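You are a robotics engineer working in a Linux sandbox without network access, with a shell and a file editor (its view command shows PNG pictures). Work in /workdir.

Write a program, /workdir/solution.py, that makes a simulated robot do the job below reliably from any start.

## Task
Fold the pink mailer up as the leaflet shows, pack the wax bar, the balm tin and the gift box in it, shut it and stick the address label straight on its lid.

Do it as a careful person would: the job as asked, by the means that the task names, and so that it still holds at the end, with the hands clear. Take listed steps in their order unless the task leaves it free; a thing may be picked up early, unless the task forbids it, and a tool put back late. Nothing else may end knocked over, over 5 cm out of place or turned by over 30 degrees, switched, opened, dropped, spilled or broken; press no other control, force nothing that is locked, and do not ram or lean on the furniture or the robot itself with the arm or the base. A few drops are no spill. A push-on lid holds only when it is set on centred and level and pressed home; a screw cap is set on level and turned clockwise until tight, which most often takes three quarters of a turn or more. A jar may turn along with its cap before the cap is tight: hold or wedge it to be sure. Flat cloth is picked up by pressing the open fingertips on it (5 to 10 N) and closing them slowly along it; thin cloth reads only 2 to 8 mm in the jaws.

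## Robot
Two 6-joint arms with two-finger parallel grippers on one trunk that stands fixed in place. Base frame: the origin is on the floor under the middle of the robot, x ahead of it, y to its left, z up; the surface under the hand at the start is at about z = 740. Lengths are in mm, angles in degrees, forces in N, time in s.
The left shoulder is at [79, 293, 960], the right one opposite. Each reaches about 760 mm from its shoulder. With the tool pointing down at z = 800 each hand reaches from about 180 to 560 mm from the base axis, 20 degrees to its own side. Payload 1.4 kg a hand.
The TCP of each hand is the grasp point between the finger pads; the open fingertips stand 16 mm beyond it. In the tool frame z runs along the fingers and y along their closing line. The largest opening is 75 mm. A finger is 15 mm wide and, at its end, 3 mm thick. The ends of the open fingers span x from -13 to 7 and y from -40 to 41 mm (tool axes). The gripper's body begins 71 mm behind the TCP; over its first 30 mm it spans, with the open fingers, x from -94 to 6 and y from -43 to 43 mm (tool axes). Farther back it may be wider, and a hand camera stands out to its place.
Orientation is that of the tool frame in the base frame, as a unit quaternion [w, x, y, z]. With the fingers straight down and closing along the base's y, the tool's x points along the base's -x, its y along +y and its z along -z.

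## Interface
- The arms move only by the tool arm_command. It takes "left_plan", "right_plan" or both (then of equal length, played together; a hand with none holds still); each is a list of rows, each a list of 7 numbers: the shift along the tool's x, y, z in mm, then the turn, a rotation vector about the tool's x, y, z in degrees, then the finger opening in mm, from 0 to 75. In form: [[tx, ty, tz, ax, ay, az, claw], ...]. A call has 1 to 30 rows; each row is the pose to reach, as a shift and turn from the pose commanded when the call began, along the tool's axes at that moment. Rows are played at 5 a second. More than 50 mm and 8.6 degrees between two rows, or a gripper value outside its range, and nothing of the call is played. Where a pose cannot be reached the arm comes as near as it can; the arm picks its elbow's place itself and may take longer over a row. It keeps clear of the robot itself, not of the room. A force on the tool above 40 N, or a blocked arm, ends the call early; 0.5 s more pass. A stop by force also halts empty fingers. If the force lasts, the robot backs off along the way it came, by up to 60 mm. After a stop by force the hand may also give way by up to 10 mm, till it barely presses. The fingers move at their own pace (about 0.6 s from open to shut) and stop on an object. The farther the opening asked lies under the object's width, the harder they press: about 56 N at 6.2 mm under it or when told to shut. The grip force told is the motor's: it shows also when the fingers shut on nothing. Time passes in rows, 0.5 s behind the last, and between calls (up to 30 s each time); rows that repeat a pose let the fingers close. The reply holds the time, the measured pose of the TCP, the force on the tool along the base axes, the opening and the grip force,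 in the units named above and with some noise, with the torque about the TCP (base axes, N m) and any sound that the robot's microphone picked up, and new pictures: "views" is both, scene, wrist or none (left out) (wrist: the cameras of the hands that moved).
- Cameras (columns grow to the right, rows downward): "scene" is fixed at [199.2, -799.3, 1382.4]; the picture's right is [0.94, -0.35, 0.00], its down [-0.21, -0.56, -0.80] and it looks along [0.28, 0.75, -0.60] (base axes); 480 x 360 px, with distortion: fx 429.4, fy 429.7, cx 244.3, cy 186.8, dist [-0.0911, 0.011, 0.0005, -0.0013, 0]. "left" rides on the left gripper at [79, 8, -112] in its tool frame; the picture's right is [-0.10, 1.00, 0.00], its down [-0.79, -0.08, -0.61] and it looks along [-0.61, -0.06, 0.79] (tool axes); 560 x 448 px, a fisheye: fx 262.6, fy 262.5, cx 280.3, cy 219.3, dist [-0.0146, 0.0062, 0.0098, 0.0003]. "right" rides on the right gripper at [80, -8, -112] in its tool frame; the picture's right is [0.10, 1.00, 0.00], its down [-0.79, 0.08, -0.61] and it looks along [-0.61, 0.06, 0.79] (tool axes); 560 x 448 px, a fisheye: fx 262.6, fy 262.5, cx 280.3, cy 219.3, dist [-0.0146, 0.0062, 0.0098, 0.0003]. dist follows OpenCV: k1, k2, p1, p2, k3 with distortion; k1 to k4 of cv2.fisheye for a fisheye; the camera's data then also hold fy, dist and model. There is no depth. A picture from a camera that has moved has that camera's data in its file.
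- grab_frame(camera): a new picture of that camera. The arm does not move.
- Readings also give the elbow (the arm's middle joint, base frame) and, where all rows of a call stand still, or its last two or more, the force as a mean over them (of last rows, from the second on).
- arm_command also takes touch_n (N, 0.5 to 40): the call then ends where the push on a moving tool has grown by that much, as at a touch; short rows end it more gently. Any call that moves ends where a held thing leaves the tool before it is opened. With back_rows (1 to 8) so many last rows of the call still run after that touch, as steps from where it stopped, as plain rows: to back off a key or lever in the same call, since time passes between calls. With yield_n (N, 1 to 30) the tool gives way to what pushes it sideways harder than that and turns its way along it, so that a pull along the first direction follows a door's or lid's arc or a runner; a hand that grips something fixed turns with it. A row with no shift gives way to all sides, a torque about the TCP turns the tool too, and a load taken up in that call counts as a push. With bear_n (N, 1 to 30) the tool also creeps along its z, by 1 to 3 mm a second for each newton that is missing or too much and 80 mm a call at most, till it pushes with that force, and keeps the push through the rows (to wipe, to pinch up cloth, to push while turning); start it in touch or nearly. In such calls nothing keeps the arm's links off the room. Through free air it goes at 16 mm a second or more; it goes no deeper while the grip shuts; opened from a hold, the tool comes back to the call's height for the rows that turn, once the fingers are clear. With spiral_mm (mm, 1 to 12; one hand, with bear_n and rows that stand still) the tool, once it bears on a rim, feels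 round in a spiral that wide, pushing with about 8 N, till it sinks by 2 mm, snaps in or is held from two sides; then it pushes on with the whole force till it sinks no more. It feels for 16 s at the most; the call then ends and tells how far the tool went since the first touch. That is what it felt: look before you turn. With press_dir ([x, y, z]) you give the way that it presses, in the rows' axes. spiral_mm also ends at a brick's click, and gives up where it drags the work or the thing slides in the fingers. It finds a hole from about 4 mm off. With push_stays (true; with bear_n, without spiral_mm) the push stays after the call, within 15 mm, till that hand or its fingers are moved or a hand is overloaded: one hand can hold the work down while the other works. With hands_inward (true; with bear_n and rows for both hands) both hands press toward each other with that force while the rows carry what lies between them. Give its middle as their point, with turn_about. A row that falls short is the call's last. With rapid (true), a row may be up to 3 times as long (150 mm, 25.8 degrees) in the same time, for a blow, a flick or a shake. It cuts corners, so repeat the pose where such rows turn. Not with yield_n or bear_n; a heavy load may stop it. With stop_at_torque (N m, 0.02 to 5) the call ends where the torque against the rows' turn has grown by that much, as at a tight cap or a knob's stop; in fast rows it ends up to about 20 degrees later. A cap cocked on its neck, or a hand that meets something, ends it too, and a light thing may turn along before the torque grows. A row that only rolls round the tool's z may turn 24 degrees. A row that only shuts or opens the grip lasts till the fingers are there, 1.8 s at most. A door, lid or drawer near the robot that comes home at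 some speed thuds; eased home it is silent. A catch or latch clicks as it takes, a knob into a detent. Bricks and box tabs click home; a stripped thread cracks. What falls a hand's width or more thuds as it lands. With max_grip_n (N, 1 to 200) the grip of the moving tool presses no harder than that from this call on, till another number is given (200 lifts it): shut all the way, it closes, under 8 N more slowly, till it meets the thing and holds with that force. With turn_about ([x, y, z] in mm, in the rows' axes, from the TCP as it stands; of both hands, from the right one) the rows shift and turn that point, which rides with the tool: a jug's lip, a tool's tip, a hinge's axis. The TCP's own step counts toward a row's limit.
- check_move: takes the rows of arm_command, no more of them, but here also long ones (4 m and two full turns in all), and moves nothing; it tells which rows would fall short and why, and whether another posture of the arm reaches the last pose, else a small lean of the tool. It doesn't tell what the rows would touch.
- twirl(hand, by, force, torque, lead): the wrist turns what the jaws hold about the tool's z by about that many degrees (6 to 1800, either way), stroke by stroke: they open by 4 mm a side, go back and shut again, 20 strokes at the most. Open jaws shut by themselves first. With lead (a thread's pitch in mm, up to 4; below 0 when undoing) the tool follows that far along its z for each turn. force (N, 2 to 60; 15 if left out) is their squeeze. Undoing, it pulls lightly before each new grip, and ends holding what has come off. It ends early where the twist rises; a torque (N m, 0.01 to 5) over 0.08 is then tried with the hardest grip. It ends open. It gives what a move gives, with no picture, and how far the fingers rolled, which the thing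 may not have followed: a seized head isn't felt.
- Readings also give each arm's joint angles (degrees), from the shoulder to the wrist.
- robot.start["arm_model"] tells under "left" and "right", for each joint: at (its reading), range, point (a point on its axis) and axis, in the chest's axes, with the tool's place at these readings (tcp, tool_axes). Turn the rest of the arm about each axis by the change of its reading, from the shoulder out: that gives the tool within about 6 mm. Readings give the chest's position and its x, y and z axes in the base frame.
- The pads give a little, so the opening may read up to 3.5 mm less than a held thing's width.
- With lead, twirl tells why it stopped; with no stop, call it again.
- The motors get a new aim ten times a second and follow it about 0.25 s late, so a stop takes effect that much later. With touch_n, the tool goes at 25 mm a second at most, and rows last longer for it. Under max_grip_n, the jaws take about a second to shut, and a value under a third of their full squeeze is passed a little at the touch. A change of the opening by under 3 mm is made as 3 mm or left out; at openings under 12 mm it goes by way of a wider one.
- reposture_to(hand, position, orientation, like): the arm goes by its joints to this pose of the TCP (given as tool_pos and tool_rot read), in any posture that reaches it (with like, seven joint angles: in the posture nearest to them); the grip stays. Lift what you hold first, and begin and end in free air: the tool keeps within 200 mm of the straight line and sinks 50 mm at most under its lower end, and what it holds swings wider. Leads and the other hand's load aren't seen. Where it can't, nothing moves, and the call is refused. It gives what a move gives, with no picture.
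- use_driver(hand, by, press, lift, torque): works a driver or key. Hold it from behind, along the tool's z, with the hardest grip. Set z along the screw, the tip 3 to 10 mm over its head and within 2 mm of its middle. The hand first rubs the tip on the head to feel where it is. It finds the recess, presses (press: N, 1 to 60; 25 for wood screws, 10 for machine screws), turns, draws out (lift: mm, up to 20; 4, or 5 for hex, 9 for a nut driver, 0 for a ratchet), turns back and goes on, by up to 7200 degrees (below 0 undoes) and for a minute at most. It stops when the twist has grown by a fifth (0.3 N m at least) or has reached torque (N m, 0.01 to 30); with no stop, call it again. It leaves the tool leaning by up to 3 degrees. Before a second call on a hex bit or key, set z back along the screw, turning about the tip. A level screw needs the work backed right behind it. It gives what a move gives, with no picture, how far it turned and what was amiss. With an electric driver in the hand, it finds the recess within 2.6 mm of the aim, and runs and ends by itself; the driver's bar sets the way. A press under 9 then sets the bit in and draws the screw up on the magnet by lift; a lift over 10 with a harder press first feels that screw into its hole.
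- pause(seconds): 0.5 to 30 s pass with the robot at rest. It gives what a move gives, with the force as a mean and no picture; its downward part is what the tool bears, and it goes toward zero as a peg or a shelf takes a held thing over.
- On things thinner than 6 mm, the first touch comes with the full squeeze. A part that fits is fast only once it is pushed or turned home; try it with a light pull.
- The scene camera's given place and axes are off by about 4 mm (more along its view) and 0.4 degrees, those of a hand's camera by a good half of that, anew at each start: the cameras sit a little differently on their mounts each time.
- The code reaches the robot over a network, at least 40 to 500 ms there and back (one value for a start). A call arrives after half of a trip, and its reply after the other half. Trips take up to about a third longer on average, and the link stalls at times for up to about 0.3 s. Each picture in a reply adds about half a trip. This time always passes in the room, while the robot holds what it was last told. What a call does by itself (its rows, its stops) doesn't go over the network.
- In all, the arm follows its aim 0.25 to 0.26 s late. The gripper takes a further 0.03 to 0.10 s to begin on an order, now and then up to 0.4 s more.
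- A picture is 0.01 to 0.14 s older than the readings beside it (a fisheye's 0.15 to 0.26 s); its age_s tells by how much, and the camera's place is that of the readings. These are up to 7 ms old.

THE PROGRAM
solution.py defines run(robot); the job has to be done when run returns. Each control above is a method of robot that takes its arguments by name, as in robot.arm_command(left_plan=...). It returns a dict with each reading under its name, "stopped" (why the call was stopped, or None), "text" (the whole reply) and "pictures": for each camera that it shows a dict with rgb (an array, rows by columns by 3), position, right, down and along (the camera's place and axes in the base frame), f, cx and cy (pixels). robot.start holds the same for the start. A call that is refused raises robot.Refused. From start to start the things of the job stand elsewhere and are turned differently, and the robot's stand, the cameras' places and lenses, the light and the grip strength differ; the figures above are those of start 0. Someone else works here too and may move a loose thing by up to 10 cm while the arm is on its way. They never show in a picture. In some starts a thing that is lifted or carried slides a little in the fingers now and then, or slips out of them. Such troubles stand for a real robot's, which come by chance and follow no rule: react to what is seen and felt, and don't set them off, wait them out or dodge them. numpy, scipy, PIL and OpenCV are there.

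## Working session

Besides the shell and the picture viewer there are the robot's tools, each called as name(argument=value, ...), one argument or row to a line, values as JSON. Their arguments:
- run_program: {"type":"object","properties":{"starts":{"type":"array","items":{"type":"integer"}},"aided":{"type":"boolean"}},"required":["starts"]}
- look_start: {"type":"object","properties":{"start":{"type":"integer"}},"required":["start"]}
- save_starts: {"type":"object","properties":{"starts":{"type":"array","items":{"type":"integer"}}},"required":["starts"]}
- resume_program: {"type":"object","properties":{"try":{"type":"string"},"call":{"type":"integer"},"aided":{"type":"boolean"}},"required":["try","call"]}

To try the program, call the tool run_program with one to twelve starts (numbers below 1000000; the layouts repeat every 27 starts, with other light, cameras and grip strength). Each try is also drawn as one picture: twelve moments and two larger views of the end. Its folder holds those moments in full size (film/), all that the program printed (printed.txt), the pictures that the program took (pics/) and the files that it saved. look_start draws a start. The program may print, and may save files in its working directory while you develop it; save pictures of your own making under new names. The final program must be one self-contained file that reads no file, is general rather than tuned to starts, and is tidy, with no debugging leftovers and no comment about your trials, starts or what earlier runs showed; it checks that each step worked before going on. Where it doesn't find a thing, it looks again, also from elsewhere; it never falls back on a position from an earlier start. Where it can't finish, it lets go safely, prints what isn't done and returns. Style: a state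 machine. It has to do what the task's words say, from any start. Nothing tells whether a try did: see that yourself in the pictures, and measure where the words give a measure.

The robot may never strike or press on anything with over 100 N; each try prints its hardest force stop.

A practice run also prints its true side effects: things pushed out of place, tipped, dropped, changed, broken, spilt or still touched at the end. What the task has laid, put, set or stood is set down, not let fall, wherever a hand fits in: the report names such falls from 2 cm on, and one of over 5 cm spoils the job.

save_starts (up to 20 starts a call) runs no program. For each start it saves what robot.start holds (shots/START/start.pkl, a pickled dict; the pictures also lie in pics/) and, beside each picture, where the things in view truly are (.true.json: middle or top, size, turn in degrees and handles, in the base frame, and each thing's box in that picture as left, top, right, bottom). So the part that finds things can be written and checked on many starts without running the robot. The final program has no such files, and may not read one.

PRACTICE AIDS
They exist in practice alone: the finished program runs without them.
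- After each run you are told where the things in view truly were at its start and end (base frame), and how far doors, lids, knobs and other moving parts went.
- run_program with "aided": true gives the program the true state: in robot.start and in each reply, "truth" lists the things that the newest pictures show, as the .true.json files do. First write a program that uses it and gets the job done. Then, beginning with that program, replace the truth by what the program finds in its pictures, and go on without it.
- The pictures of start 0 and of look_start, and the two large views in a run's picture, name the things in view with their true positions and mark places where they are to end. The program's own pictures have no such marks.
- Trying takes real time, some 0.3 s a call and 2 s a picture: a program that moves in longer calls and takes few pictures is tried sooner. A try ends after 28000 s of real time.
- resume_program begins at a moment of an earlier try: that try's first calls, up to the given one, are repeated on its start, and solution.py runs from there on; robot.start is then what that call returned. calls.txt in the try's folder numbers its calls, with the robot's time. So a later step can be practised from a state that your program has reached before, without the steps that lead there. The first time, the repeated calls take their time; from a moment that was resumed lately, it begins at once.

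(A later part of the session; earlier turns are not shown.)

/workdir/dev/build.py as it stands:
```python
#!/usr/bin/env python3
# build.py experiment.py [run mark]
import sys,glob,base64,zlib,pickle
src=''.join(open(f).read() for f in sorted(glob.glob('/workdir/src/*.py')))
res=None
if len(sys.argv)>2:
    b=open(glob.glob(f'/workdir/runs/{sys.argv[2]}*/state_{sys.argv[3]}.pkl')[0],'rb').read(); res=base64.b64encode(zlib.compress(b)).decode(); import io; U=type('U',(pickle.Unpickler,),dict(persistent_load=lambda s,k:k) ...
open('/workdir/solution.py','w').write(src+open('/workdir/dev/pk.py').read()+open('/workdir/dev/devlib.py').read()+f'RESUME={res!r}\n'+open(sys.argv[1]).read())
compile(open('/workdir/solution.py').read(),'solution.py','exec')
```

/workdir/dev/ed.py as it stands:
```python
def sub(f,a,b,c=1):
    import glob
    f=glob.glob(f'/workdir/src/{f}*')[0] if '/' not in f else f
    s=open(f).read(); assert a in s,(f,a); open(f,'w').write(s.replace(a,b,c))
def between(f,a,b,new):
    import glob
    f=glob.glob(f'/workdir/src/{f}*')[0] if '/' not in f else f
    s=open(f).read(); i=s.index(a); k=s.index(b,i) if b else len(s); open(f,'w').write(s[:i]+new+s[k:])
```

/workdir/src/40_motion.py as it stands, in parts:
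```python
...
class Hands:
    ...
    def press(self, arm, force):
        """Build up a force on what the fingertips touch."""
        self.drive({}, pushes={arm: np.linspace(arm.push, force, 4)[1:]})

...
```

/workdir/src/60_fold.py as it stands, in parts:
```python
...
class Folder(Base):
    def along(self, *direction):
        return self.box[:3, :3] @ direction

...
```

```bash
cd /workdir && cat src/60_fold.py
```

```text
# ---------------------------------------------------------------- folding

TOE = np.array([-6.0, 0.0, 15.2])       # the fingertip's corner on its slanted side
HEEL = np.array([6.0, 0.0, 15.2])       # and that on its straight side
CREASE_TORQUE = 1.2                     # N mm for each mm of a crease that is being folded


def springs_back_to(angle):
    return 0.56 * max(angle - 12.5, 0)


class Folder(Base):

    def along(self, *direction):
        return self.box[:3, :3] @ direction

    def on_panel(self, name, angle, radius, across, **others):
        """A point on a panel's outer face at some fold, the way out from the crease, and the way it folds."""
        _, point, axis, _ = PANELS[name]
        at = panel_poses(self.box, {**self.angles, **others, name: angle})[name]
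        out = np.cross(Z, axis)
        return apply(at, point + across * np.abs(axis) + radius * out - CARD / 2 * Z), at[:3, :3] @ out, at[:3, 2]

    def pushing(self, name, angle, radius, across, attitude, opening=None, edgewise=0.0, effort=1.0, **others):
        """The stop at which a hand holds a panel at an angle, against its crease."""
        point, out, onward = self.on_panel(name, angle, radius, across, **others)
        _, _, axis, outline = PANELS[name]
        force = effort * CREASE_TORQUE * np.ptp(outline @ axis) * min(angle / 12.5, 1) / radius
        return Stop(pose(point, self.box[:3, :3]) @ attitude, opening, force * onward - edgewise * out,
                    {**others, name: angle})

    def pin(self, arm, x, y, yaw, pitch, force=22.0):
        """Hold the mailer down with the open fingertips."""
        tool = self.hand((x, arm.side * y, CARD + 7 * sin(pitch)), -arm.side * yaw, pitch)
        self.reach(arm, shift(z=80) @ tool, 56)
        self.move(arm, tool)
        self.press(arm, -force * Z)
        arm.holding = True

    def unpin(self, *arms, rise=90.0):
        for arm in arms:
            arm.holding = False
        self.together({arm: [Stop(arm.tool), shift(z=8) @ arm.tool] for arm in arms}, stride=3)
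        self.together({arm: [shift(z=rise) @ arm.goal] for arm in arms})

    def drag(self, target):
        """Slide the flat blank with the fingertips of both hands."""
        holds = {arm: hand_pose((30, arm.side * 80, CARD + 2), -arm.side * 45, 25) for arm in self.arms}
        self.swing({arm: shift(z=50) @ self.box @ hold for arm, hold in holds.items()}, dict.fromkeys(holds, 0))
        self.together({arm: [self.box @ hold] for arm, hold in holds.items()})
        ways = {}
        for arm, hold in holds.items():
            push = 2.5 * unit((target @ hold - self.box @ hold)[:3, 3]) - 5 * Z
            ways[arm] = [Stop(arm.goal, push=-5 * Z)] * 2 + [Stop(arm.goal, push=push), Stop(target @ hold, push=push)]
        self.together(ways, stride=8, twist=2)
        left, right = [apply(arm.tool, TIP) for arm in self.arms]
        self.box = on_table(*(left + right)[:2] / 2, atan2(*(left - right)[1::-1]) - 90) @ shift(-30)
        self.unpin(*self.arms)

    def scoop(self, arm, name, across, yaw, length, force):
        """Raise a flat flap's edge on one corner of a fingertip, and slip the other corner in under it.

        Gives the function for further stops of this finger under the flap.
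        """
        side = np.sign(np.cross(Z, PANELS[name][2]) @ turn(Z, yaw)[:3, 1])

        def stop(angle, radius, twist, pitch, lean, edgewise=0.0, opening=60, effort=1.0, down=0.0):
            attitude = hand_pose((0, 0, 0), yaw + side * twist, pitch, -side * lean, TOE + side * opening / 2 * Y)
            result = self.pushing(name, angle, radius, across, attitude, opening, edgewise, effort)
            result.push -= down * Z
            return result

        beside = stop(0, length + 8, -8, 0, 6)
        self.reach(arm, shift(z=40) @ beside.tool, beside.opening)
        self.move(arm, beside, stride=15)
        self.move(arm, stop(0, length + 8, -8, 0, 6, down=2), stop(0, length - 1, -8, 0, 6, 2, down=2),
                  *[stop(0, length - 1, -8, 0, 6, force, down=2)] * 2, stride=3)
        self.note('edge')
        lift = atan2(7.5, length)
        self.move(arm, stop(0.7 * lift, length, -8, 25, 6, force), stop(lift, length, -8, 35, 35, force),
                  stop(lift, length, 8, 35, 35, force), stride=4, twist=4)
        self.note('under')
        return stop

    def raise_front(self, arm):
        stop = self.scoop(arm, "front", arm.side * 45, -arm.side * 90, WALL, 6)
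        self.move(arm, stop(20, 65, 8, 38, 38, 6), stop(35, 62, 4, 40, 38, 4), stop(50, 58, 0, 42, 35, 2),
                  stop(70, 52, 0, 45, 25, 0, 30), *[stop(angle, 50, 0, 45, 10, 0, 20) for angle in (90, 110, 125, 140)],
                  stride=6)
        self.note('over')
        self.insist([arm], self.on_panel("front", 140, 0, 0)[2], 9)
        self.call("pause", seconds=4)
        self.note('insisted')
        self.move(arm, *[stop(angle, 50, 0, 45, 10, 0, 20, 0) for angle in (120, 95, 72)], stride=10)
        self.angles["front"] = springs_back_to(140)
        self.move(arm, shift(z=45) @ arm.goal)
        self.note('front up')

    def right_front(self, arm):
        """Push the front wall upright again."""
        attitude = hand_pose((0, 0, 0), -arm.side * 90, 25, arm.side * 32, TIP + arm.side * 2.5 * Y)
        stops = [self.pushing("front", angle, 48, arm.side * 50, attitude, 0, 0, effort)
                 for angle, effort in ((60, 0), (72, 0), (90, 0.4))]
        self.reach(arm, shift(z=35) @ stops[0].tool, 0)
        self.move(arm, *stops, stride=8)
        self.note('pushed')
        self.move(arm, stops[1], stops[0], shift(z=35) @ stops[0].tool, stride=6)
        self.note('front')

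    def sweep(self, arm, name, across, length=51.7, peak=135, seconds=5):
        """Fold in an ear or a wing that stands free in the air, with the inner face of a finger."""
        parent = inverse(self.box) @ panel_poses(self.box, self.angles)[PANELS[name][0]]
        tilt = atan2(parent[2, 0], parent[0, 0])

        def stop(pitch, wedge, angle, radius, opening, effort=1.0):
            corner = (6 * np.sign(pitch - tilt), arm.side * opening / 2, 15.2)
            attitude = pose(axes=parent[:3, :3]) @ hand_pose((0, 0, 0), 0, pitch - tilt, -arm.side * wedge, corner)
            result = self.pushing(name, angle, radius, across, attitude, opening, 0, effort)
            result.angles = {name: max(angle, 0)}
            return result

        def way(pitch, wedge):
            return [stop(pitch, wedge, -10, length + 6, 24, 0), stop(pitch, wedge, -10, length - 6, 24, 0),
                    stop(pitch, wedge, 10, length - 9, 24), stop(pitch, wedge, 35, length - 13, 24),
                    *[stop(pitch, np.interp(angle, (35, 95), (wedge, 5)), angle, length - 15, 24)
                      for angle in steps(35, peak, 20)]]

        pitch, wedge = self.roomiest(arm, way, (20, 10, 30, 0, 40), (50, 40))
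        stops = way(pitch, wedge)
        self.reach(arm, pose(self.along(0, arm.side * 15, 10)) @ stops[0].tool, 24)
        self.move(arm, *stops, stride=8)
        self.note('swept')
        self.insist([arm], self.on_panel(name, peak, 0, 0)[2], 5)
        self.call("pause", seconds=seconds)
        self.note('insisted')
        rest = springs_back_to(peak)
        self.move(arm, *[stop(pitch, 10, angle, length - 15, 40, 0) for angle in steps(peak, rest - 12, 20)], stride=12)
        self.angles[name] = rest
        self.move(arm, Stop(arm.goal @ shift(z=-50), angles={name: rest}))
        self.note(name)

    def fold_flat_ear(self, arm):
        name = arm.name + " back ear"
        stop = self.scoop(arm, name, 82, 0, 51.7, 4.5)
        self.move(arm, stop(22, 51.5, 8, 35, 38, 4), stop(38, 49, 4, 35, 38, 3), stop(55, 44, 0, 35, 32, 1),
                  stop(75, 38, 0, 25, 20, 0, 30), *[stop(angle, 36, 0, 20, 10, 0, 20) for angle in (95, 115, 135)],
                  stride=6)
        self.note('over')
        self.insist([arm], self.on_panel(name, 135, 0, 0)[2], 5)
        self.note('insisted')
        self.move(arm, *[stop(angle, 36, 0, 20, 10, 0, 30, 0) for angle in (115, 90, 62)], stride=10)
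        self.angles[name] = springs_back_to(130)
        self.move(arm, arm.goal @ shift(z=-45))
        self.note(name)

    def on_ear(self, arm, lead, wall, opening=None, down=0.0, box=None):
        """The stop of a hand that holds its back ear by the faces; the wall's angle exceeds its pitch by lead."""
        upright = hand_pose((28, arm.side * EAR_AT, 33), 0, 90 - lead)
        return Stop((self.box if box is None else box) @ turn(-Y, wall - 90, PANELS["back"][1]) @ upright,
                    opening, -down * Z, {"back": wall, arm.name + " back ear": 90})

    def take_ear(self, arm):
        def way(lead):
            grasp = self.on_ear(arm, lead, self.angles.get("back", 0), 36)
            return [Stop(grasp.tool @ shift(z=-40), 36, angles=grasp.angles), grasp]

        arm.lead, = self.roomiest(arm, way, range(40, -31, -5))
        self.reach(arm, way(arm.lead)[0].tool, 36)
        self.move(arm, way(arm.lead)[1])
        self.grip(arm, 0, max_grip_n=45)
        self.note('gripped')
        self.holds(arm, 1, 5)

    def heave(self, arm, angle):
        """Turn the back wall by the ear that a hand holds."""
        self.move(arm, *[self.on_ear(arm, arm.lead, wall, None, 7) for wall in steps(self.angles.get("back", 0), angle, 5)],
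                  twist=4)
        self.angles["back"] = angle
        self.note('heaved')

    def carry(self, target):
        """Move the mailer by both back ears."""
        def stop(arm, box, rise, down=0):
            return self.on_ear(arm, arm.lead, self.angles["back"], None, down, shift(z=rise) @ box)

        self.together({arm: [stop(arm, self.box, 5), stop(arm, target, 5), stop(arm, target, 0, 6)] for arm in self.arms},
                      stride=10, twist=2)
        self.box = target
        self.note('carried')

    def clamp_ears(self, arm):
        """Take the ends of both ears of a side, and draw them down to the floor: both walls stand upright."""
        def stop(y, z, down=0):
            return Stop(self.hand((2, arm.side * y, z), 0, 29), None, -down * Z,
                        {f"{arm.name} {wall} ear": 90 for wall in ("front", "back")})

        self.reach(arm, stop(93, 22).tool @ shift(z=-65), 34)
        self.move(arm, stop(93, 22), stride=12)
        self.move(arm, Stop(stop(EAR_AT, 22).tool, 14))
        self.grip(arm, 0, max_grip_n=10)
        self.note('light')
        self.move(arm, stop(EAR_AT, 20, 14), stop(EAR_AT, 12, 14), stride=2)
        self.note('down')
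        self.grip(arm, 0, max_grip_n=45)
        self.move(arm, Stop(arm.tool, push=-10 * Z))
        self.angles.update(front=91, back=91)
        self.note('clamped')
        self.holds(arm, 1, 5)

    def holds(self, arm, least, most):
        """Check by the opening that the fingers have shut on as much card as they should."""
        arm.holding = least <= arm.width <= most or DRY
        if not arm.holding:
            raise Trouble(f"the {arm.name} hand has shut on {arm.width:.0f} mm")

    def let_go(self, arm, opening=36, rise=45):
        arm.holding = False
        self.move(arm, Stop(arm.tool))
        self.grip(arm, opening)
        self.move(arm, arm.goal @ shift(z=-rise))

    def raise_side(self, arm):
        name = arm.name + " outer"
        stop = self.scoop(arm, name, 0, 0, SIDE_FLAP, 3.5)
        self.move(arm, stop(11, 133, 8, 35, 42, 3), stop(19, 127, 4, 30, 55, 1.5), stop(28, 115, 0, 25, 65, 0, 50),
                  stop(40, 100, 0, 25, 65, 0, 50), stop(55, 96, 0, 25, 58, 0, 50), stride=8)
        self.note('half up')
        self.move(arm, *[stop(angle, 96, 0, 25, 50, 0, 60) for angle in (70, 85, 96)], stride=8)
        self.note('side up')
        self.move(arm, *[stop(angle, radius, 0, 25, 60, 0, 60, 0) for angle, radius in ((80, 100), (60, 100), (38, 105), (35, 160))])
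        self.angles[name] = springs_back_to(90)
        self.note(name)

    def roll_side(self, arm):
        """Roll a side wall down over the ears with one finger while the other backs it, and pinch it flat."""
        side = arm.name

        def stop(outer, roll, radius, lean, opening, effort=1.0):
            top = np.interp(roll, (0, 25, 100, 160, 180), (0, 13, 88, 88, 70))
            attitude = hand_pose((0, 0, 0), 0, 48, -arm.side * lean, (5, -arm.side * opening / 2, 15.2))
            return self.pushing(side + " inner", roll - top, radius, 28, attitude, opening, 0, effort,
                                **{side + " outer": outer, side + " top": top})

        outer, roll = self.angles[side + " outer"], self.angles.get(side + " top", 0) + self.angles.get(side + " inner", 0)
        first = stop(outer - 10, roll, 52, 42, 10, 0)
        self.reach(arm, first.tool @ shift(z=-45), 10)
        self.move(arm, first, *[stop(angle, roll + 10, 54, 45, 10) for angle in steps(outer, 90, 20)], stride=12)
        self.note('upright')
        self.move(arm, *[stop(90, *row) for row in (
            (25, 54, 45, 60), (45, 54, 40, 72), (70, 54, 33, 74), (95, 53, 22, 70), (120, 52, 10, 57),
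            (140, 51, 3, 45, 0.7), (160, 50, 0, 28, 0.4), (175, 48, 0, 15, 0))], stride=6)
        self.note('rolled')
        self.grip(arm, 0, max_grip_n=45)
        self.note('pinched')
        if arm.width > 12:
            raise Trouble(f"the {side} wall does not go down")

    def press_tabs(self, arm):
        """Bear on the rolled wall with the palm, and work it with the fingers until its tabs click home."""
        home = {f"{arm.name} {part}": 90 for part in ("outer", "top", "inner")}
        self.clicks = 0
        self.grip(arm, 13)
        self.move(arm, Stop(self.hand((32, arm.side * 89, 18), 0, 48), None, -3 * Z, home), stride=4)
        for force in (12, 12, 16, 16, 20, 20, 24, 24):
            self.press(arm, -force * Z)
            self.grip(arm, 0)
            self.grip(arm, 13)
            self.note(force)
            if self.clicks:
                break
        else:
            if not DRY: raise Trouble(f"the tabs of the {arm.name} wall do not click home")
        self.angles.update(home)
        self.move(arm, Stop(arm.tool), Stop(self.hand((10, arm.side * 89.8, 42), 0, 48), angles=home), stride=6)
        self.grip(arm, 0)
        self.press(arm, -8 * Z)
        self.holds(arm, 6, 12)

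    def hold_wall(self, arm, x=5, pitch=40):
        """Take a finished side wall by its faces."""
        wall = {f"{arm.name} {part}": 90 for part in ("outer", "top", "inner", "front ear", "back ear")}
        tool = self.hand((x, arm.side * 89.8, 45), 0, pitch)
        self.reach(arm, tool @ shift(z=-50), 36)
        self.move(arm, Stop(tool, angles=wall))
        self.grip(arm, 0, max_grip_n=30)
        self.press(arm, -6 * Z)
        self.holds(arm, 6, 12)
```

```bash
cd /workdir && cat src/70_pack.py src/80_close.py src/85_label.py
```

```text
# ---------------------------------------------------------------- packing

class Packer(Folder):

    def lean_lid(self, arm, peak=-55):
        """Bend the upright lid back, out of the wrist's way."""
        def stop(angle, effort):
            attitude = hand_pose((0, 0, 0), -arm.side * 25, 55)
            point, _, onward = self.on_panel("lid", angle, 85, arm.side * 45)
            return Stop(pose(point + (CARD + 4) * onward, self.box[:3, :3]) @ attitude, 0, -effort * onward, {"lid": angle})

        self.reach(arm, stop(18, 0).tool, 0)
        self.move(arm, stop(2, 0), *[stop(angle, 3) for angle in steps(0, peak, 12)], stride=10)
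        self.note('bent')
        self.call("pause", seconds=3)
        self.move(arm, *[stop(angle, 0) for angle in steps(peak, 0, 15)], stride=12)
        self.angles["lid"] = -springs_back_to(-peak)
        self.note('leaning')

    def pick(self, arm, ware):
        hold = hand_pose((-ware.short, 0, 4 + 7 * sin(ware.pitch)), 0, ware.pitch)
        opening = ware.size[1] + 21

        def way(angle):
            tool = self.wares[ware] @ turn(Z, angle) @ hold
            return [Stop(shift(z=rise) @ tool, opening) for rise in (90, 35, 0)]

        for name in (ware.name, "tray"):
            self.things.pop(name, None)
        angles = sorted(range(0, 360, ware.symmetry), key=lambda a: abs(wrap(heading(self.wares[ware]) + a + arm.side * 20)))
        angle, = self.roomiest(arm, way, angles)
        self.reach(arm, way(angle)[0].tool, opening)
        self.move(arm, way(angle)[1])
        self.confirm_ware(arm, ware)
        self.move(arm, *way(angle)[1:], stride=8)
        self.grip(arm, 0, max_grip_n=20)
        self.note('gripped')
        if abs(arm.width - ware.size[1] + 1) > 4:
            raise Trouble(f"the fingers missed the {ware.name}")
        arm.held = {ware.name: (ware.solid, inverse(hold))}
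        self.move(arm, shift(z=90) @ arm.goal, stride=12)

    def put(self, arm, ware):
        def tool(rise, aside=0.0):
            place = on_table(2, ware.place + aside * np.sign(ware.place), ware.yaw, CARD + rise)
            return self.box @ place @ inverse(arm.held[ware.name][1])

        self.reach(arm, tool(90, 4))
        self.confirm_load(arm, ware)
        self.move(arm, tool(80, 4), tool(30, 4), stride=12)
        self.note('over')
        self.move(arm, tool(4, 4), stride=5)
        self.move(arm, tool(3), Stop(tool(0), push=-2 * Z), stride=3)
        self.note('down')
        self.wares[ware] = arm.tool @ arm.held.pop(ware.name)[1]
        self.grip(arm, ware.size[1] + 4)
        self.move(arm, shift(z=20) @ arm.goal, shift(z=85) @ arm.goal, stride=8)


# ---------------------------------------------------------------- shutting the lid

class Closer(Packer):

    def riding(self, name, upright, reference, **angles):
        """Carry a hand's pose along with a panel, from the reference folds to others."""
        before = panel_poses(pose(), {"back": 90, **reference})[name]
        return panel_poses(self.box, {**self.angles, **angles})[name] @ inverse(before) @ upright

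    def crease_tuck(self, arm, peak=85):
        """Take the tuck flap between the fingers and turn it forward."""
        def stop(slant, angle, askew=0.0, opening=None):
            upright = hand_pose((HALF_DEPTH, arm.side * 35, 205), -arm.side * 90, slant)
            upright = turn(-Y, askew, (HALF_DEPTH, 0, 222)) @ upright
            return Stop(self.riding("tuck", upright, {}, tuck=angle), opening, angles={"tuck": angle})

        def way(slant):
            first = stop(slant, 0, 42, 46)
            return [Stop(first.tool @ shift(z=-45), 46), first, stop(slant, 0, 42, 24), stop(slant, 20, 24, 14),
                    stop(slant, 42, 4, 5), *[stop(slant, angle, 0, 0) for angle in steps(42, peak, 15)]]

        slant, = self.roomiest(arm, way, (30, 40, 20, 50))
        stops = way(slant)
        self.reach(arm, stops[0].tool, 46)
        self.move(arm, *stops[1:3], stride=10)
        self.note('astride')
        self.move(arm, *stops[3:], stride=4, twist=4, max_grip_n=45)
        self.call("pause", seconds=3)
        self.note('turned')
        rest = springs_back_to(peak)
        self.move(arm, stop(slant, rest + 5, 0, 0))
        self.angles["tuck"] = rest
        self.let_go(arm, 40, 55)
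        self.note('tuck')

    def on_wing(self, arm, lid, wing, pitch, askew=0.0, opening=None, down=0.0):
        """The stop of a hand that holds its wing by the faces, at a pitch against the lid."""
        name = arm.name + " wing"
        upright = hand_pose((HALF_DEPTH - 38, arm.side * LID_HALF_WIDTH, 138), 0, pitch)
        upright = turn(arm.side * Z, askew, (HALF_DEPTH - 50, arm.side * LID_HALF_WIDTH, 0)) @ upright
        angles = {"lid": lid, name: wing}
        return Stop(self.riding(name, upright, {name: 90}, **angles), opening, -down * Z, angles)

    def fold_wings(self):
        """Turn both wings in, and lower the lid by them until they stand between the side walls."""
        def both(*rows, **options):
            self.together({arm: [self.on_wing(arm, *row) for row in rows] for arm in self.arms}, **options)

        lid = self.angles["lid"]
        for arm in self.arms:
            self.reach(arm, self.on_wing(arm, lid, 0, 56, 40).tool @ shift(z=-40), 44)
        both((lid, 0, 56, 40, 44), (lid, 0, 56, 40, 20), stride=10)
        self.note('astride')
        both((lid, 18, 56, 22, 12), (lid, 36, 56, 6, 5), *[(lid, wing, 56, 0, 0) for wing in (50, 65, 80, 91)],
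             stride=4, twist=4, max_grip_n=18)
        self.note('turned')
        both(*[(angle, 92, 56, 0, 0, 3) for angle in steps(lid, 2, 10)], twist=3)
        self.note('raised')
        self.call("pause", seconds=3)
        both((-8, 92, 56, 0, 0), *[(-10, wing, 56, 0, 0) for wing in (75, 58)], stride=6, twist=4)
        self.angles.update({"lid": -10, "left wing": 55, "right wing": 55})
        self.together({arm: [Stop(arm.goal, 24)] * 3 + [arm.goal @ shift(z=-45)] for arm in self.arms})

    def lid_force(self, point, lid, lid_effort, tuck_effort):
        """The force at a point on the tuck flap that bends the creases of both lid and tuck."""
        levers = [np.cross(self.along(0, -1, 0), point - self.on_panel("lid", lid, radius, 0)[0]) for radius in (0, LID_DEPTH)]
        return np.linalg.pinv(levers) @ [lid_effort, tuck_effort] * CREASE_TORQUE * 2 * LID_HALF_WIDTH

    def on_corner(self, arm, lid, tuck, wing, lid_effort=0.0, wing_effort=0.0):
        """The stop of a hand with one fingertip on the tuck flap and the other on its wing."""
        name = arm.name + " wing"
        axes = self.box[:3, :3] @ (turn(-Y, lid) @ hand_pose((0, 0, 0), 0, 20 - 0.5 * lid, -arm.side * 45))[:3, :3]
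        top, _, down = self.on_panel("tuck", tuck, 20, arm.side * 50, lid=lid)
        flank, _, inward = self.on_panel(name, wing, 0, 0, lid=lid)
        top, flank = [point - 6 * abs(axes[:, 0] @ way) * way for point, way in ((top, down), (flank, inward))]
        opening = min((flank - top) @ inward / (arm.side * axes[:, 1] @ inward), 74)
        _, up, onward = self.on_panel("lid", lid, 0, 0)
        push = 0.9 * lid_effort * onward + wing_effort * (4 * inward - np.interp(lid, (10, 45), (2.5, 0)) * up)
        return Stop(pose(top, axes) @ shift(0, arm.side * opening / 2, -TIP[2]), opening, push,
                    {"lid": lid, "tuck": tuck, name: wing})

    def lower_lid(self):
        """Press both wings in, and bring the lid forward until they are between the side walls."""
        def ways(*rows):
            return {arm: [self.on_corner(arm, *row) for row in rows] for arm in self.arms}

        lid, tuck = self.angles["lid"], self.angles["tuck"]
        for arm, (first,) in ways((lid, tuck, 48)).items():
            self.reach(arm, first.tool @ shift(z=-50), first.opening)
        self.together(ways((lid, tuck, 48)), stride=10)
        self.note('touch')
        self.steer(ways((lid + 3, tuck + 5, 75, 0.3, 0.6), (lid + 6, tuck + 8, 100, 0.5, 1),
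                        *[(angle, tuck + 8, 100, 1, 1) for angle in steps(lid + 6, 54, 12)]))
        self.together(ways((56, tuck + 8, 75, 1.2)), stride=3)
        self.call("pause", seconds=4)
        self.note('relaxed')
        self.together(ways((44, tuck, 60)), stride=4)
        self.angles.update({"lid": 45, "left wing": 88, "right wing": 88})
        self.together({arm: [arm.goal @ shift(z=-50)] for arm in self.arms})

    def bear_on_wall(self, arm):
        """Hold the mailer down with both fingertips on top of a side wall."""
        tool = self.hand((-10, arm.side * 90.5, WALL + CARD), -arm.side * 90, 55, 0, HEEL)
        self.reach(arm, pose(self.along(0, arm.side * 15, 30)) @ tool, 60)
        self.move(arm, shift(z=8) @ tool, Stop(tool, angles={arm.name + " top": 90, arm.name + " wing": 90}), stride=6)
        self.press(arm, self.along(0, -arm.side, -16))

    def on_ridge(self, arm, lid, tuck, lean, lid_effort, tuck_effort, astride=False):
        """The stop of a hand with one fingertip on the tuck flap and the other on the lid, or else wide open."""
        axes = self.box[:3, :3] @ (turn(-Y, lean) @ hand_pose((0, 0, 0), -arm.side * 90, 38))[:3, :3]
        front = self.on_panel("tuck", tuck, 43, arm.side * 10, lid=lid)[0]
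        back, _, inward = self.on_panel("lid", lid, 0, 0)
        opening = min((back - front) @ inward / (arm.side * axes[:, 1] @ inward), 74) if astride else 74
        return Stop(pose(front, axes) @ pose(arm.side * opening / 2 * Y - HEEL), opening,
                    self.lid_force(front, lid, lid_effort, tuck_effort), {"lid": lid, "tuck": tuck})

    def tuck_in(self, arm):
        """Push the tuck flap under the lid, and lower it behind the front wall."""
        lid, tuck = self.angles["lid"], self.angles["tuck"]
        first = self.on_ridge(arm, lid, tuck, 5, 0, 0)
        self.reach(arm, shift(z=25) @ first.tool, first.opening)
        self.move(arm, first, stride=8)
        self.note('touch')
        self.steer({arm: [self.on_ridge(arm, np.interp(angle, (tuck, 120), (lid, 48)), angle, angle / 6, 0.6,
                                        np.interp(angle, (tuck, 90, 120), (0.3, 1.0, 1.2)))
                          for angle in steps(tuck, 120, 10)]
                    + [self.on_ridge(arm, angle, 121, 20, 1, 1.0, True) for angle in (50, 54, 58, 62, 66, 66)]},
                   max_grip_n=20)
        self.angles.update(lid=66, tuck=104)
        self.move(arm, self.on_ridge(arm, 67, 98, 20, 0, 0, True), stride=3)
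        self.note('eased')
        self.move(arm, Stop(shift(z=25) @ arm.goal, 74), shift(z=60) @ arm.goal, stride=6)

    def press_lid(self, arm):
        attitude = hand_pose((0, 0, 0), -arm.side * 60, 30, 0, HEEL)
        stops = [self.pushing("lid", angle, 88, arm.side * 20, attitude, 0, 0, effort)
                 for angle, effort in ((self.angles["lid"] - 8, 0), (76, 1), (83, 1.5), (90, 2))]
        self.reach(arm, shift(z=20) @ stops[0].tool, 0)
        self.move(arm, *stops, stride=4)
        self.press(arm, -8 * Z)
        self.call("pause", seconds=4)
        self.angles.update(lid=90, tuck=89)
        self.unpin(arm, rise=60)


# ---------------------------------------------------------------- the label

LABEL_PLACE = shift(4, -22, 65.5)       # in the mailer's frame


class Labeller(Closer):

    def laying(self, held, angle, rise=0.0, back=0.0, opening=None):
        """The stop of a hand that holds the label slanting over its place, the far end down."""
        label = shift(-back, 0, rise) @ turn(Y, angle, LABEL_HALF * X) @ turn(Y, max(30 - angle, 0), -30 * X)
        return Stop(self.box @ LABEL_PLACE @ label @ inverse(held), opening, angles={"lid": 90, "front": 90, "tuck": 90})

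    def take_label(self, arm):
        """Pinch the end that overhangs the feeder, and peel the label off."""
        def grasp(roll, askew):
            return turn(Z, askew) @ turn(X, roll) @ hand_pose((0, 0, 0), 0, 90)

        def peeling(askew, roll):
            return [Stop(self.label @ shift(x, 0, z) @ turn(Y, 45) @ grasp(roll, askew), opening) for x, z, opening in
                    ((-75, 25, 30), (-50, 0, 30), (-26, 0, 30), (-26, 10, 30), (-26, 10, 0), (-10, 55, 0), (-10, 95, 0))]

        def way(askew, roll):
            held = inverse(shift(-30) @ grasp(roll, askew))
            return peeling(askew, roll) + [self.laying(held, 36, 30), self.laying(held, 6, 8, 35, 10)]

        askew, roll = self.roomiest(arm, way, (0, -15, 15, -30, 30, -45, 45), (-90, 90))
        self.reach(arm, peeling(askew, roll)[0].tool, 30)
        self.confirm_label(arm)
        stops = peeling(askew, roll)
        self.move(arm, *stops[1:4], stride=5)
        self.note('under')
        self.grip(arm, 0, max_grip_n=25)
        self.note('gripped')
        self.move(arm, *stops[5:], stride=3)
        self.label_in_hand = inverse(shift(-30) @ grasp(roll, askew))

    def on_label(self, arm, x, y, z, force=0.0):
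        return Stop(self.box @ LABEL_PLACE @ hand_pose((x, y, z), -arm.side * 90, 35, 0, HEEL), None, -force * Z, {"lid": 90})

    def lay_label(self, arm):
        """Lay the label down, and hold it with the other hand while the finger slips out from under it."""
        helper = self.other(arm)
        self.reach(helper, self.hand((20, helper.side * 90, 130), -helper.side * 80, 50), 75)
        self.reach(arm, self.laying(self.label_in_hand, 36, 30).tool)
        self.confirm_label_in_hand(arm)
        held = self.label_in_hand
        self.move(arm, *[self.laying(held, angle) for angle in (36, 30, 22, 14, 6)], stride=3)
        self.note('laid')
        self.reach(helper, self.on_label(helper, 25, 0, 30).tool, 0)
        self.move(helper, *[self.on_label(helper, 25, 0, 0, force) for force in (0, 3, 6, 9)], stride=5)
        self.move(arm, self.laying(held, 6, 3, 0, 10))
        self.move(arm, self.laying(held, 6, 8, 35), self.laying(held, 30, 20, 55), stride=4)
        self.note('out')

    def smooth_label(self, arm):
        for y, x in itertools.product((0, 18, -18), (28, -2, -32)):
            self.move(arm, Stop(arm.goal), shift(z=12) @ arm.goal, self.on_label(arm, x, y, 12),
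                      *[self.on_label(arm, x, y, 0, force) for force in (0, 3, 6, 9, 9)], stride=6)
        self.unpin(arm, rise=60)
```

```bash
cd /workdir && python3 - <<'E'
import sys; sys.path.insert(0,'/workdir/dev')
from ed import *
sub('80',"""        self.press(arm, self.along(0, -arm.side, -16))
""","""        self.press(arm, self.along(0, -arm.side, -16))
        arm.holding = True
""")
E
python3 dev/dry.py exp/full.py 0 | tail -n 5 && python3 dev/build.py exp/full.py
```

```text
down             room 3 gift box/table/l/1; card -0 gift box/floor/l/1
    crease_tuck (50,) []
    take_label (15, 90) [(8, 'joint', 5, 8)]
    reach (0, 0, 0) [(7, 'camera', 'platform', 3), (10, 'tip -1', 'front', 3)]
```

run_program(
  starts=[0,5,8,17],
  aided=true,
)

```text
start 0: the program ran to its end; ended at 142 s after 73 calls; force stops 0; side effects: none; picture: runs/053_start0/film.png
truly, at the start (base frame, mm): pink mailer middle [362.0, -96.0, 741.0], turned -73.0 degrees; wax bar middle [435.0, 245.0, 753.0], turned -79.0 degrees; pink mailer inside top [366.0, -95.0, 743.0], turned -73.0 degrees; balm tin middle [350.0, 224.0, 753.0], turned -68.0 degrees; gift box middle [521.0, 266.0, 753.0], turned -72.0 degrees; address label middle [431.0, -420.0, 815.0], turned -54.0 degrees; pink mailer left inner wall middle [303.0, 92.0, 741.0], turned to 0.0 degrees (shut 90.0, open 0.0); order tray middle [435.0, 245.0, 744.0], turned -76.0 degrees; pink mailer left wall top middle [313.0, 58.0, 741.0], turned to 0.0 degrees (shut 90.0, open 0.0); pink mailer front wall middle [277.0, -123.0, 741.0], turned to 0.0 degrees (shut 90.0, open 0.0); pink mailer left back ear middle [411.0, 40.0, 741.0], turned to 0.0 degrees (shut 90.0, open 0.0);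 pink mailer left outer wall middle [324.0, 24.0, 741.0], turned to -0.0 degrees (shut 90.0, open 0.0); pink mailer right front ear middle [313.0, -232.0, 741.0], turned to -0.0 degrees (shut 90.0, open 0.0); pink mailer right outer wall middle [400.0, -216.0, 741.0], turned to -0.0 degrees (shut 90.0, open 0.0); pink mailer left lid wing middle [499.0, 58.0, 741.0], turned to 0.0 degrees (shut 90.0, open 0.0); pink mailer right wall top middle [410.0, -251.0, 741.0], turned to 0.0 degrees (shut 90.0, open 0.0)
truly, at the end (base frame, mm): pink mailer middle [426.0, -85.0, 741.0], turned -86.0 degrees; wax bar middle [435.0, 245.0, 753.0], turned -79.0 degrees; pink mailer inside top [430.0, -85.0, 743.0], turned -86.0 degrees; balm tin middle [350.0, 224.0, 753.0], turned -68.0 degrees; gift box middle [521.0, 266.0, 753.0], turned -72.0 degrees; address label middle [431.0, -420.0, 815.0], turned -54.0 degrees; pink mailer left wall top middle [416.0, 76.0, 742.0], turned to -0.0 degrees (shut 90.0, open 0.0); pink mailer right wall top middle [436.0, -247.0, 742.0], turned to -0.0 degrees (shut 90.0, open 0.0); pink mailer left outer wall middle [418.0, 40.0, 742.0], turned to 0.0 degrees (shut 90.0, open 0.0); pink mailer left inner wall middle [414.0, 111.0, 742.0], turned to -0.0 degrees (shut 90.0, open 0.0); pink mailer right inner wall middle [438.0, -282.0, 742.0], turned to -0.0 degrees (shut 90.0, open 0.0); pink mailer right outer wall middle [434.0, -211.0, 742.0], turned to 0.0 degrees (shut 90.0, open 0.0); pink mailer right front ear middle [346.0, -206.0, 742.0], turned to 0.0 degrees (shut 90.0, open 0.0); pink mailer left front ear middle [331.0, 24.0, 742.0], turned to 0.0 degrees (shut 90.0, open 0.0); label feeder middle [461.0, -397.0, 777.0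], turned -54.0 degrees; pink mailer left back ear middle [506.0, 35.0, 742.0], turned to 0.0 degrees (shut 90.0, open 0.0)
truly, parts that move: pink mailer left inner wall turns from 90 (shut) to 0 (open) degrees: 0 at the start, 0 to 0 on the way, -0 at the end; pink mailer left wall top turns from 90 (shut) to 0 (open) degrees: 0 at the start, 0 to 0 on the way, -0 at the end; pink mailer front wall turns from 90 (shut) to 0 (open) degrees: 0 at the start, 0 to 0 on the way, 0 at the end; pink mailer left back ear turns from 90 (shut) to 0 (open) degrees: 0 at the start, 0 to 0 on the way, 0 at the end; pink mailer left outer wall turns from 90 (shut) to 0 (open) degrees: -0 at the start, -0 to -0 on the way, 0 at the end; pink mailer right front ear turns from 90 (shut) to 0 (open) degrees: -0 at the start, -0 to -0 on the way, 0 at the end; pink mailer right outer wall turns from 90 (shut) to 0 (open) degrees: -0 at the start, -0 to -0 on the way, 0 at the end; pink mailer left lid wing turns from 90 (shut) to 0 (open) degrees: 0 at the start, 0 to 0 on the way, 0 at the end
CRASH

start 5: the program ran to its end; ended at 454 s after 186 calls; force stops 0; side effects: order box right front ear is still touched; order box right back ear is still touched; order box left side is still touched; order box left roll is still touched; order box left inner is still touched; picture: runs/053_start5/film.png
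truly, at the start (base frame, mm): pink mailer middle [426.0, -121.0, 741.0], turned -109.0 degrees; wax bar middle [521.0, 218.0, 753.0], turned -119.0 degrees; pink mailer inside top [430.0, -123.0, 743.0], turned -109.0 degrees; balm tin middle [442.0, 256.0, 753.0], turned -108.0 degrees; gift box middle [601.0, 180.0, 753.0], turned -112.0 degrees; address label middle [473.0, -466.0, 815.0], turned -75.0 degrees; label feeder middle [510.0, -456.0, 777.0], turned -75.0 degrees; pink mailer right inner wall middle [363.0, -308.0, 741.0], turned to 0.0 degrees (shut 90.0, open 0.0); pink mailer right wall top middle [375.0, -275.0, 741.0], turned to 0.0 degrees (shut 90.0, open 0.0); pink mailer right outer wall middle [386.0, -241.0, 741.0], turned to -0.0 degrees (shut 90.0, open 0.0); pink mailer right back ear middle [473.0, -258.0, 741.0], turned to 0.0 degrees (shut 90.0, open 0.0); pink mailer right front ear middle [306.0, -203.0, 741.0], turned to -0.0 degrees (shut 90.0, open 0.0); orange t-shirt middle [661.0, -669.0, 770.0], its own corners (two of the hem, then the upper outer ends) [[673.0, -701.0, 749.0], [679.0, -675.0, 741.0], [748.0, -611.0, 741.0], [562.0, -696.0, 742.0]], the middle of its top edge [645.0, -626.0, 742.0], 22% lying open; pink mailer right lid wing middle [560.0, -278.0, 741.0], turned to 0.0 degrees (shut 90.0, open 0.0); order tray middle [521.0, 218.0, 744.0], turned -116.0 degrees
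truly, at the end (base frame, mm): pink mailer middle [412.0, -74.0, 742.0], turned -90.0 degrees; wax bar middle [521.0, 218.0, 753.0], turned -119.0 degrees; pink mailer inside top [416.0, -74.0, 743.0], turned -90.0 degrees; balm tin middle [442.0, 256.0, 753.0], turned -108.0 degrees; gift box middle [601.0, 180.0, 753.0], turned -112.0 degrees; address label middle [473.0, -466.0, 815.0], turned -75.0 degrees; pink mailer right front ear middle [380.0, -164.0, 773.0], turned to 89.8 degrees (shut 90.0, open 0.0); pink mailer left back ear middle [444.0, 17.0, 774.0], turned to 87.7 degrees (shut 90.0, open 0.0); pink mailer right outer wall middle [412.0, -195.0, 758.0], turned to 30.5 degrees (shut 90.0, open 0.0); pink mailer left wall top middle [412.0, 40.0, 807.0], turned to 14.2 degrees (shut 90.0, open 0.0); pink mailer left inner wall middle [412.0, 13.0, 828.0], turned to 60.5 degrees (shut 90.0, open 0.0); pink mailer left outer wall middle [412.0, 30.0, 773.0], turned to 71.9 degrees (shut 90.0, open 0.0); pink mailer right back ear middle [444.0, -164.0, 774.0], turned to 89.7 degrees (shut 90.0, open 0.0); pink mailer left front ear middle [380.0, 17.0, 773.0], turned to 87.9 degrees (shut 90.0, open 0.0); pink mailer right wall top middle [412.0, -226.0, 777.0], turned to 1.1 degrees (shut 90.0, open 0.0); pink mailer left lid wing middle [472.0, 32.0, 862.0], turned to 0.0 degrees (shut 90.0, open 0.0)
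truly, parts that move: pink mailer right inner wall turns from 90 (shut) to 0 (open) degrees: 0 at the start, 0 to 3.7 on the way, 1.2 at the end; pink mailer right wall top turns from 90 (shut) to 0 (open) degrees: 0 at the start, 0 to 5 on the way, 1.1 at the end; pink mailer right outer wall turns from 90 (shut) to 0 (open) degrees: -0 at the start, -0 to 87.8 on the way, 30.5 at the end; pink mailer right back ear turns from 90 (shut) to 0 (open) degrees: 0 at the start, 0 to 143.7 on the way, 89.7 at the end; pink mailer right front ear turns from 90 (shut) to 0 (open) degrees: -0 at the start, -12.6 to 143.9 on the way, 89.8 at the end; pink mailer right lid wing turns from 90 (shut) to 0 (open) degrees: 0 at the start, 0 to 0 on the way, 0 at the end; pink mailer left front ear turns from 90 (shut) to 0 (open) degrees: -0 at the start, -12.6 to 141.1 on the way, 87.9 at the end; pink mailer left inner wall turns from 90 (shut) to 0 (open) degrees: 0 at the start, 0 to 60.5 on the way, 60.5 at the end
CRASH

start 8: the program ran to its end; ended at 149 s after 73 calls; force stops 0; side effects: none; picture: runs/053_start8/film.png
truly, at the start (base frame, mm): pink mailer middle [363.0, 31.0, 741.0], turned -66.0 degrees; wax bar middle [401.0, 344.0, 753.0], turned -106.0 degrees; pink mailer inside top [366.0, 33.0, 743.0], turned -66.0 degrees; balm tin middle [315.0, 364.0, 753.0], turned -95.0 degrees; gift box middle [486.0, 325.0, 753.0], turned -99.0 degrees; address label middle [377.0, -346.0, 815.0], turned -80.0 degrees; pink mailer front wall middle [282.0, -5.0, 741.0], turned to 0.0 degrees (shut 90.0, open 0.0); pink mailer right front ear middle [331.0, -110.0, 741.0], turned to -0.0 degrees (shut 90.0, open 0.0); pink mailer left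 inner wall middle [281.0, 211.0, 741.0], turned to 0.0 degrees (shut 90.0, open 0.0); pink mailer left wall top middle [296.0, 179.0, 741.0], turned to 0.0 degrees (shut 90.0, open 0.0); pink mailer right outer wall middle [415.0, -83.0, 741.0], turned to -0.0 degrees (shut 90.0, open 0.0); pink mailer left outer wall middle [310.0, 146.0, 741.0], turned to -0.0 degrees (shut 90.0, open 0.0); pink mailer left front ear middle [235.0, 100.0, 741.0], turned to -0.0 degrees (shut 90.0, open 0.0); pink mailer left back ear middle [395.0, 172.0, 741.0], turned to 0.0 degrees (shut 90.0, open 0.0); pink mailer right wall top middle [430.0, -116.0, 741.0], turned to 0.0 degrees (shut 90.0, open 0.0); order tray middle [401.0, 344.0, 744.0], turned -103.0 degrees
truly, at the end (base frame, mm): pink mailer middle [384.0, -29.0, 742.0], turned -80.0 degrees; wax bar middle [401.0, 344.0, 753.0], turned -106.0 degrees; pink mailer inside top [388.0, -28.0, 743.0], turned -80.0 degrees; balm tin middle [315.0, 364.0, 753.0], turned -95.0 degrees; gift box middle [486.0, 325.0, 753.0], turned -99.0 degrees; address label middle [377.0, -346.0, 815.0], turned -80.0 degrees; pink mailer left wall top middle [356.0, 131.0, 742.0], turned to 0.0 degrees (shut 90.0, open 0.0); pink mailer right wall top middle [412.0, -188.0, 742.0], turned to 0.0 degrees (shut 90.0, open 0.0); pink mailer left inner wall middle [350.0, 165.0, 742.0], turned to 0.0 degrees (shut 90.0, open 0.0); pink mailer left outer wall middle [362.0, 95.0, 742.0], turned to 0.0 degrees (shut 90.0, open 0.0); pink mailer right outer wall middle [406.0, -153.0, 742.0], turned to 0.0 degrees (shut 90.0, open 0.0); pink mailer right inner wall middle [418.0, -223.0, 742.0], turned to 0.0 degrees (shut 90.0, open 0.0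); pink mailer right front ear middle [318.0, -157.0, 742.0], turned to 0.0 degrees (shut 90.0, open 0.0); pink mailer left front ear middle [278.0, 69.0, 742.0], turned to 0.0 degrees (shut 90.0, open 0.0); label feeder middle [415.0, -339.0, 777.0], turned -80.0 degrees; pink mailer left back ear middle [450.0, 100.0, 742.0], turned to 0.0 degrees (shut 90.0, open 0.0)
truly, parts that move: pink mailer front wall turns from 90 (shut) to 0 (open) degrees: 0 at the start, 0 to 0 on the way, 0 at the end; pink mailer right front ear turns from 90 (shut) to 0 (open) degrees: -0 at the start, -0 to -0 on the way, 0 at the end; pink mailer left inner wall turns from 90 (shut) to 0 (open) degrees: 0 at the start, 0 to 0 on the way, 0 at the end; pink mailer left wall top turns from 90 (shut) to 0 (open) degrees: 0 at the start, 0 to 0 on the way, 0 at the end; pink mailer right outer wall turns from 90 (shut) to 0 (open) degrees: -0 at the start, -0 to -0 on the way, 0 at the end; pink mailer left outer wall turns from 90 (shut) to 0 (open) degrees: -0 at the start, -0 to -0 on the way, 0 at the end; pink mailer left front ear turns from 90 (shut) to 0 (open) degrees: -0 at the start, -0 to -0 on the way, 0 at the end; pink mailer left back ear turns from 90 (shut) to 0 (open) degrees: 0 at the start, 0 to 0 on the way, 0 at the end
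CRASH

start 17: the program ran to its end; ended at 468 s after 198 calls; force stops 0; side effects: order box right front ear is still touched; order box left roll is still touched; picture: runs/053_start17/film.png
truly, at the start (base frame, mm): pink mailer middle [418.0, 46.0, 741.0], turned -76.0 degrees; wax bar middle [534.0, 371.0, 753.0], turned -95.0 degrees; pink mailer inside top [421.0, 47.0, 743.0], turned -76.0 degrees; balm tin middle [446.0, 373.0, 753.0], turned -84.0 degrees; gift box middle [622.0, 368.0, 753.0], turned -88.0 degrees; address label middle [515.0, -244.0, 815.0], turned -120.0 degrees; label feeder middle [548.0, -263.0, 777.0], turned -120.0 degrees; pink mailer right inner wall middle [464.0, -146.0, 741.0], turned to 0.0 degrees (shut 90.0, open 0.0); pink mailer right front ear middle [359.0, -87.0, 741.0], turned to -0.0 degrees (shut 90.0, open 0.0); pink mailer right wall top middle [456.0, -112.0, 741.0], turned to 0.0 degrees (shut 90.0, open 0.0); orange t-shirt middle [661.0, -469.0, 770.0], its own corners (two of the hem, then the upper outer ends) [[673.0, -501.0, 749.0], [679.0, -475.0, 741.0], [748.0, -411.0, 741.0], [562.0, -496.0, 742.0]], the middle of its top edge [645.0, -426.0, 742.0], 22% lying open; pink mailer right outer wall middle [447.0, -77.0, 741.0], turned to -0.0 degrees (shut 90.0, open 0.0); order tray middle [534.0, 371.0, 744.0], turned -92.0 degrees; pink mailer left inner wall middle [371.0, 237.0, 741.0], turned to 0.0 degrees (shut 90.0, open 0.0)
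truly, at the end (base frame, mm): pink mailer middle [395.0, 32.0, 741.0], turned -89.0 degrees; wax bar middle [534.0, 371.0, 753.0], turned -95.0 degrees; pink mailer inside top [399.0, 32.0, 743.0], turned -89.0 degrees; balm tin middle [446.0, 373.0, 753.0], turned -84.0 degrees; gift box middle [622.0, 368.0, 753.0], turned -88.0 degrees; address label middle [515.0, -244.0, 815.0], turned -120.0 degrees; pink mailer left outer wall middle [394.0, 126.0, 774.0], turned to 89.8 degrees (shut 90.0, open 0.0); pink mailer left inner wall middle [394.0, 118.0, 777.0], turned to 108.9 degrees (shut 90.0, open 0.0); pink mailer right front ear middle [365.0, -58.0, 772.0], turned to 89.7 degrees (shut 90.0, open 0.0); pink mailer left wall top middle [394.0, 122.0, 808.0], turned to 69.7 degrees (shut 90.0, open 0.0); pink mailer right outer wall middle [396.0, -94.0, 742.0], turned to 0.3 degrees (shut 90.0, open 0.0); pink mailer left front ear middle [363.0, 122.0, 772.0], turned to 89.5 degrees (shut 90.0, open 0.0); pink mailer left back ear middle [459.0, 123.0, 780.0], turned to 89.4 degrees (shut 90.0, open 0.0); pink mailer right wall top middle [397.0, -130.0, 742.0], turned to -0.0 degrees (shut 90.0, open 0.0); pink mailer right back ear middle [462.0, -64.0, 780.0], turned to 73.5 degrees (shut 90.0, open 0.0); pink mailer front wall middle [339.0, 32.0, 774.0], turned to 91.3 degrees (shut 90.0, open 0.0)
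truly, parts that move: pink mailer right inner wall turns from 90 (shut) to 0 (open) degrees: 0 at the start, 0 to 0 on the way, 0 at the end; pink mailer right front ear turns from 90 (shut) to 0 (open) degrees: -0 at the start, -13.4 to 142.6 on the way, 89.7 at the end; pink mailer right wall top turns from 90 (shut) to 0 (open) degrees: 0 at the start, 0 to 0 on the way, -0 at the end; pink mailer right outer wall turns from 90 (shut) to 0 (open) degrees: -0 at the start, -0 to 6.5 on the way, 0.3 at the end; pink mailer left inner wall turns from 90 (shut) to 0 (open) degrees: 0 at the start, 0 to 114.5 on the way, 108.9 at the end; pink mailer front wall turns from 90 (shut) to 0 (open) degrees: 0 at the start, 0 to 141.4 on the way, 91.3 at the end; pink mailer right back ear turns from 90 (shut) to 0 (open) degrees: 0 at the start, 0 to 143.8 on the way, 73.5 at the end; pink mailer left front ear turns from 90 (shut) to 0 (open) degrees: -0 at the start, -13.4 to 139.6 on the way, 89.5 at the end
CRASH
```

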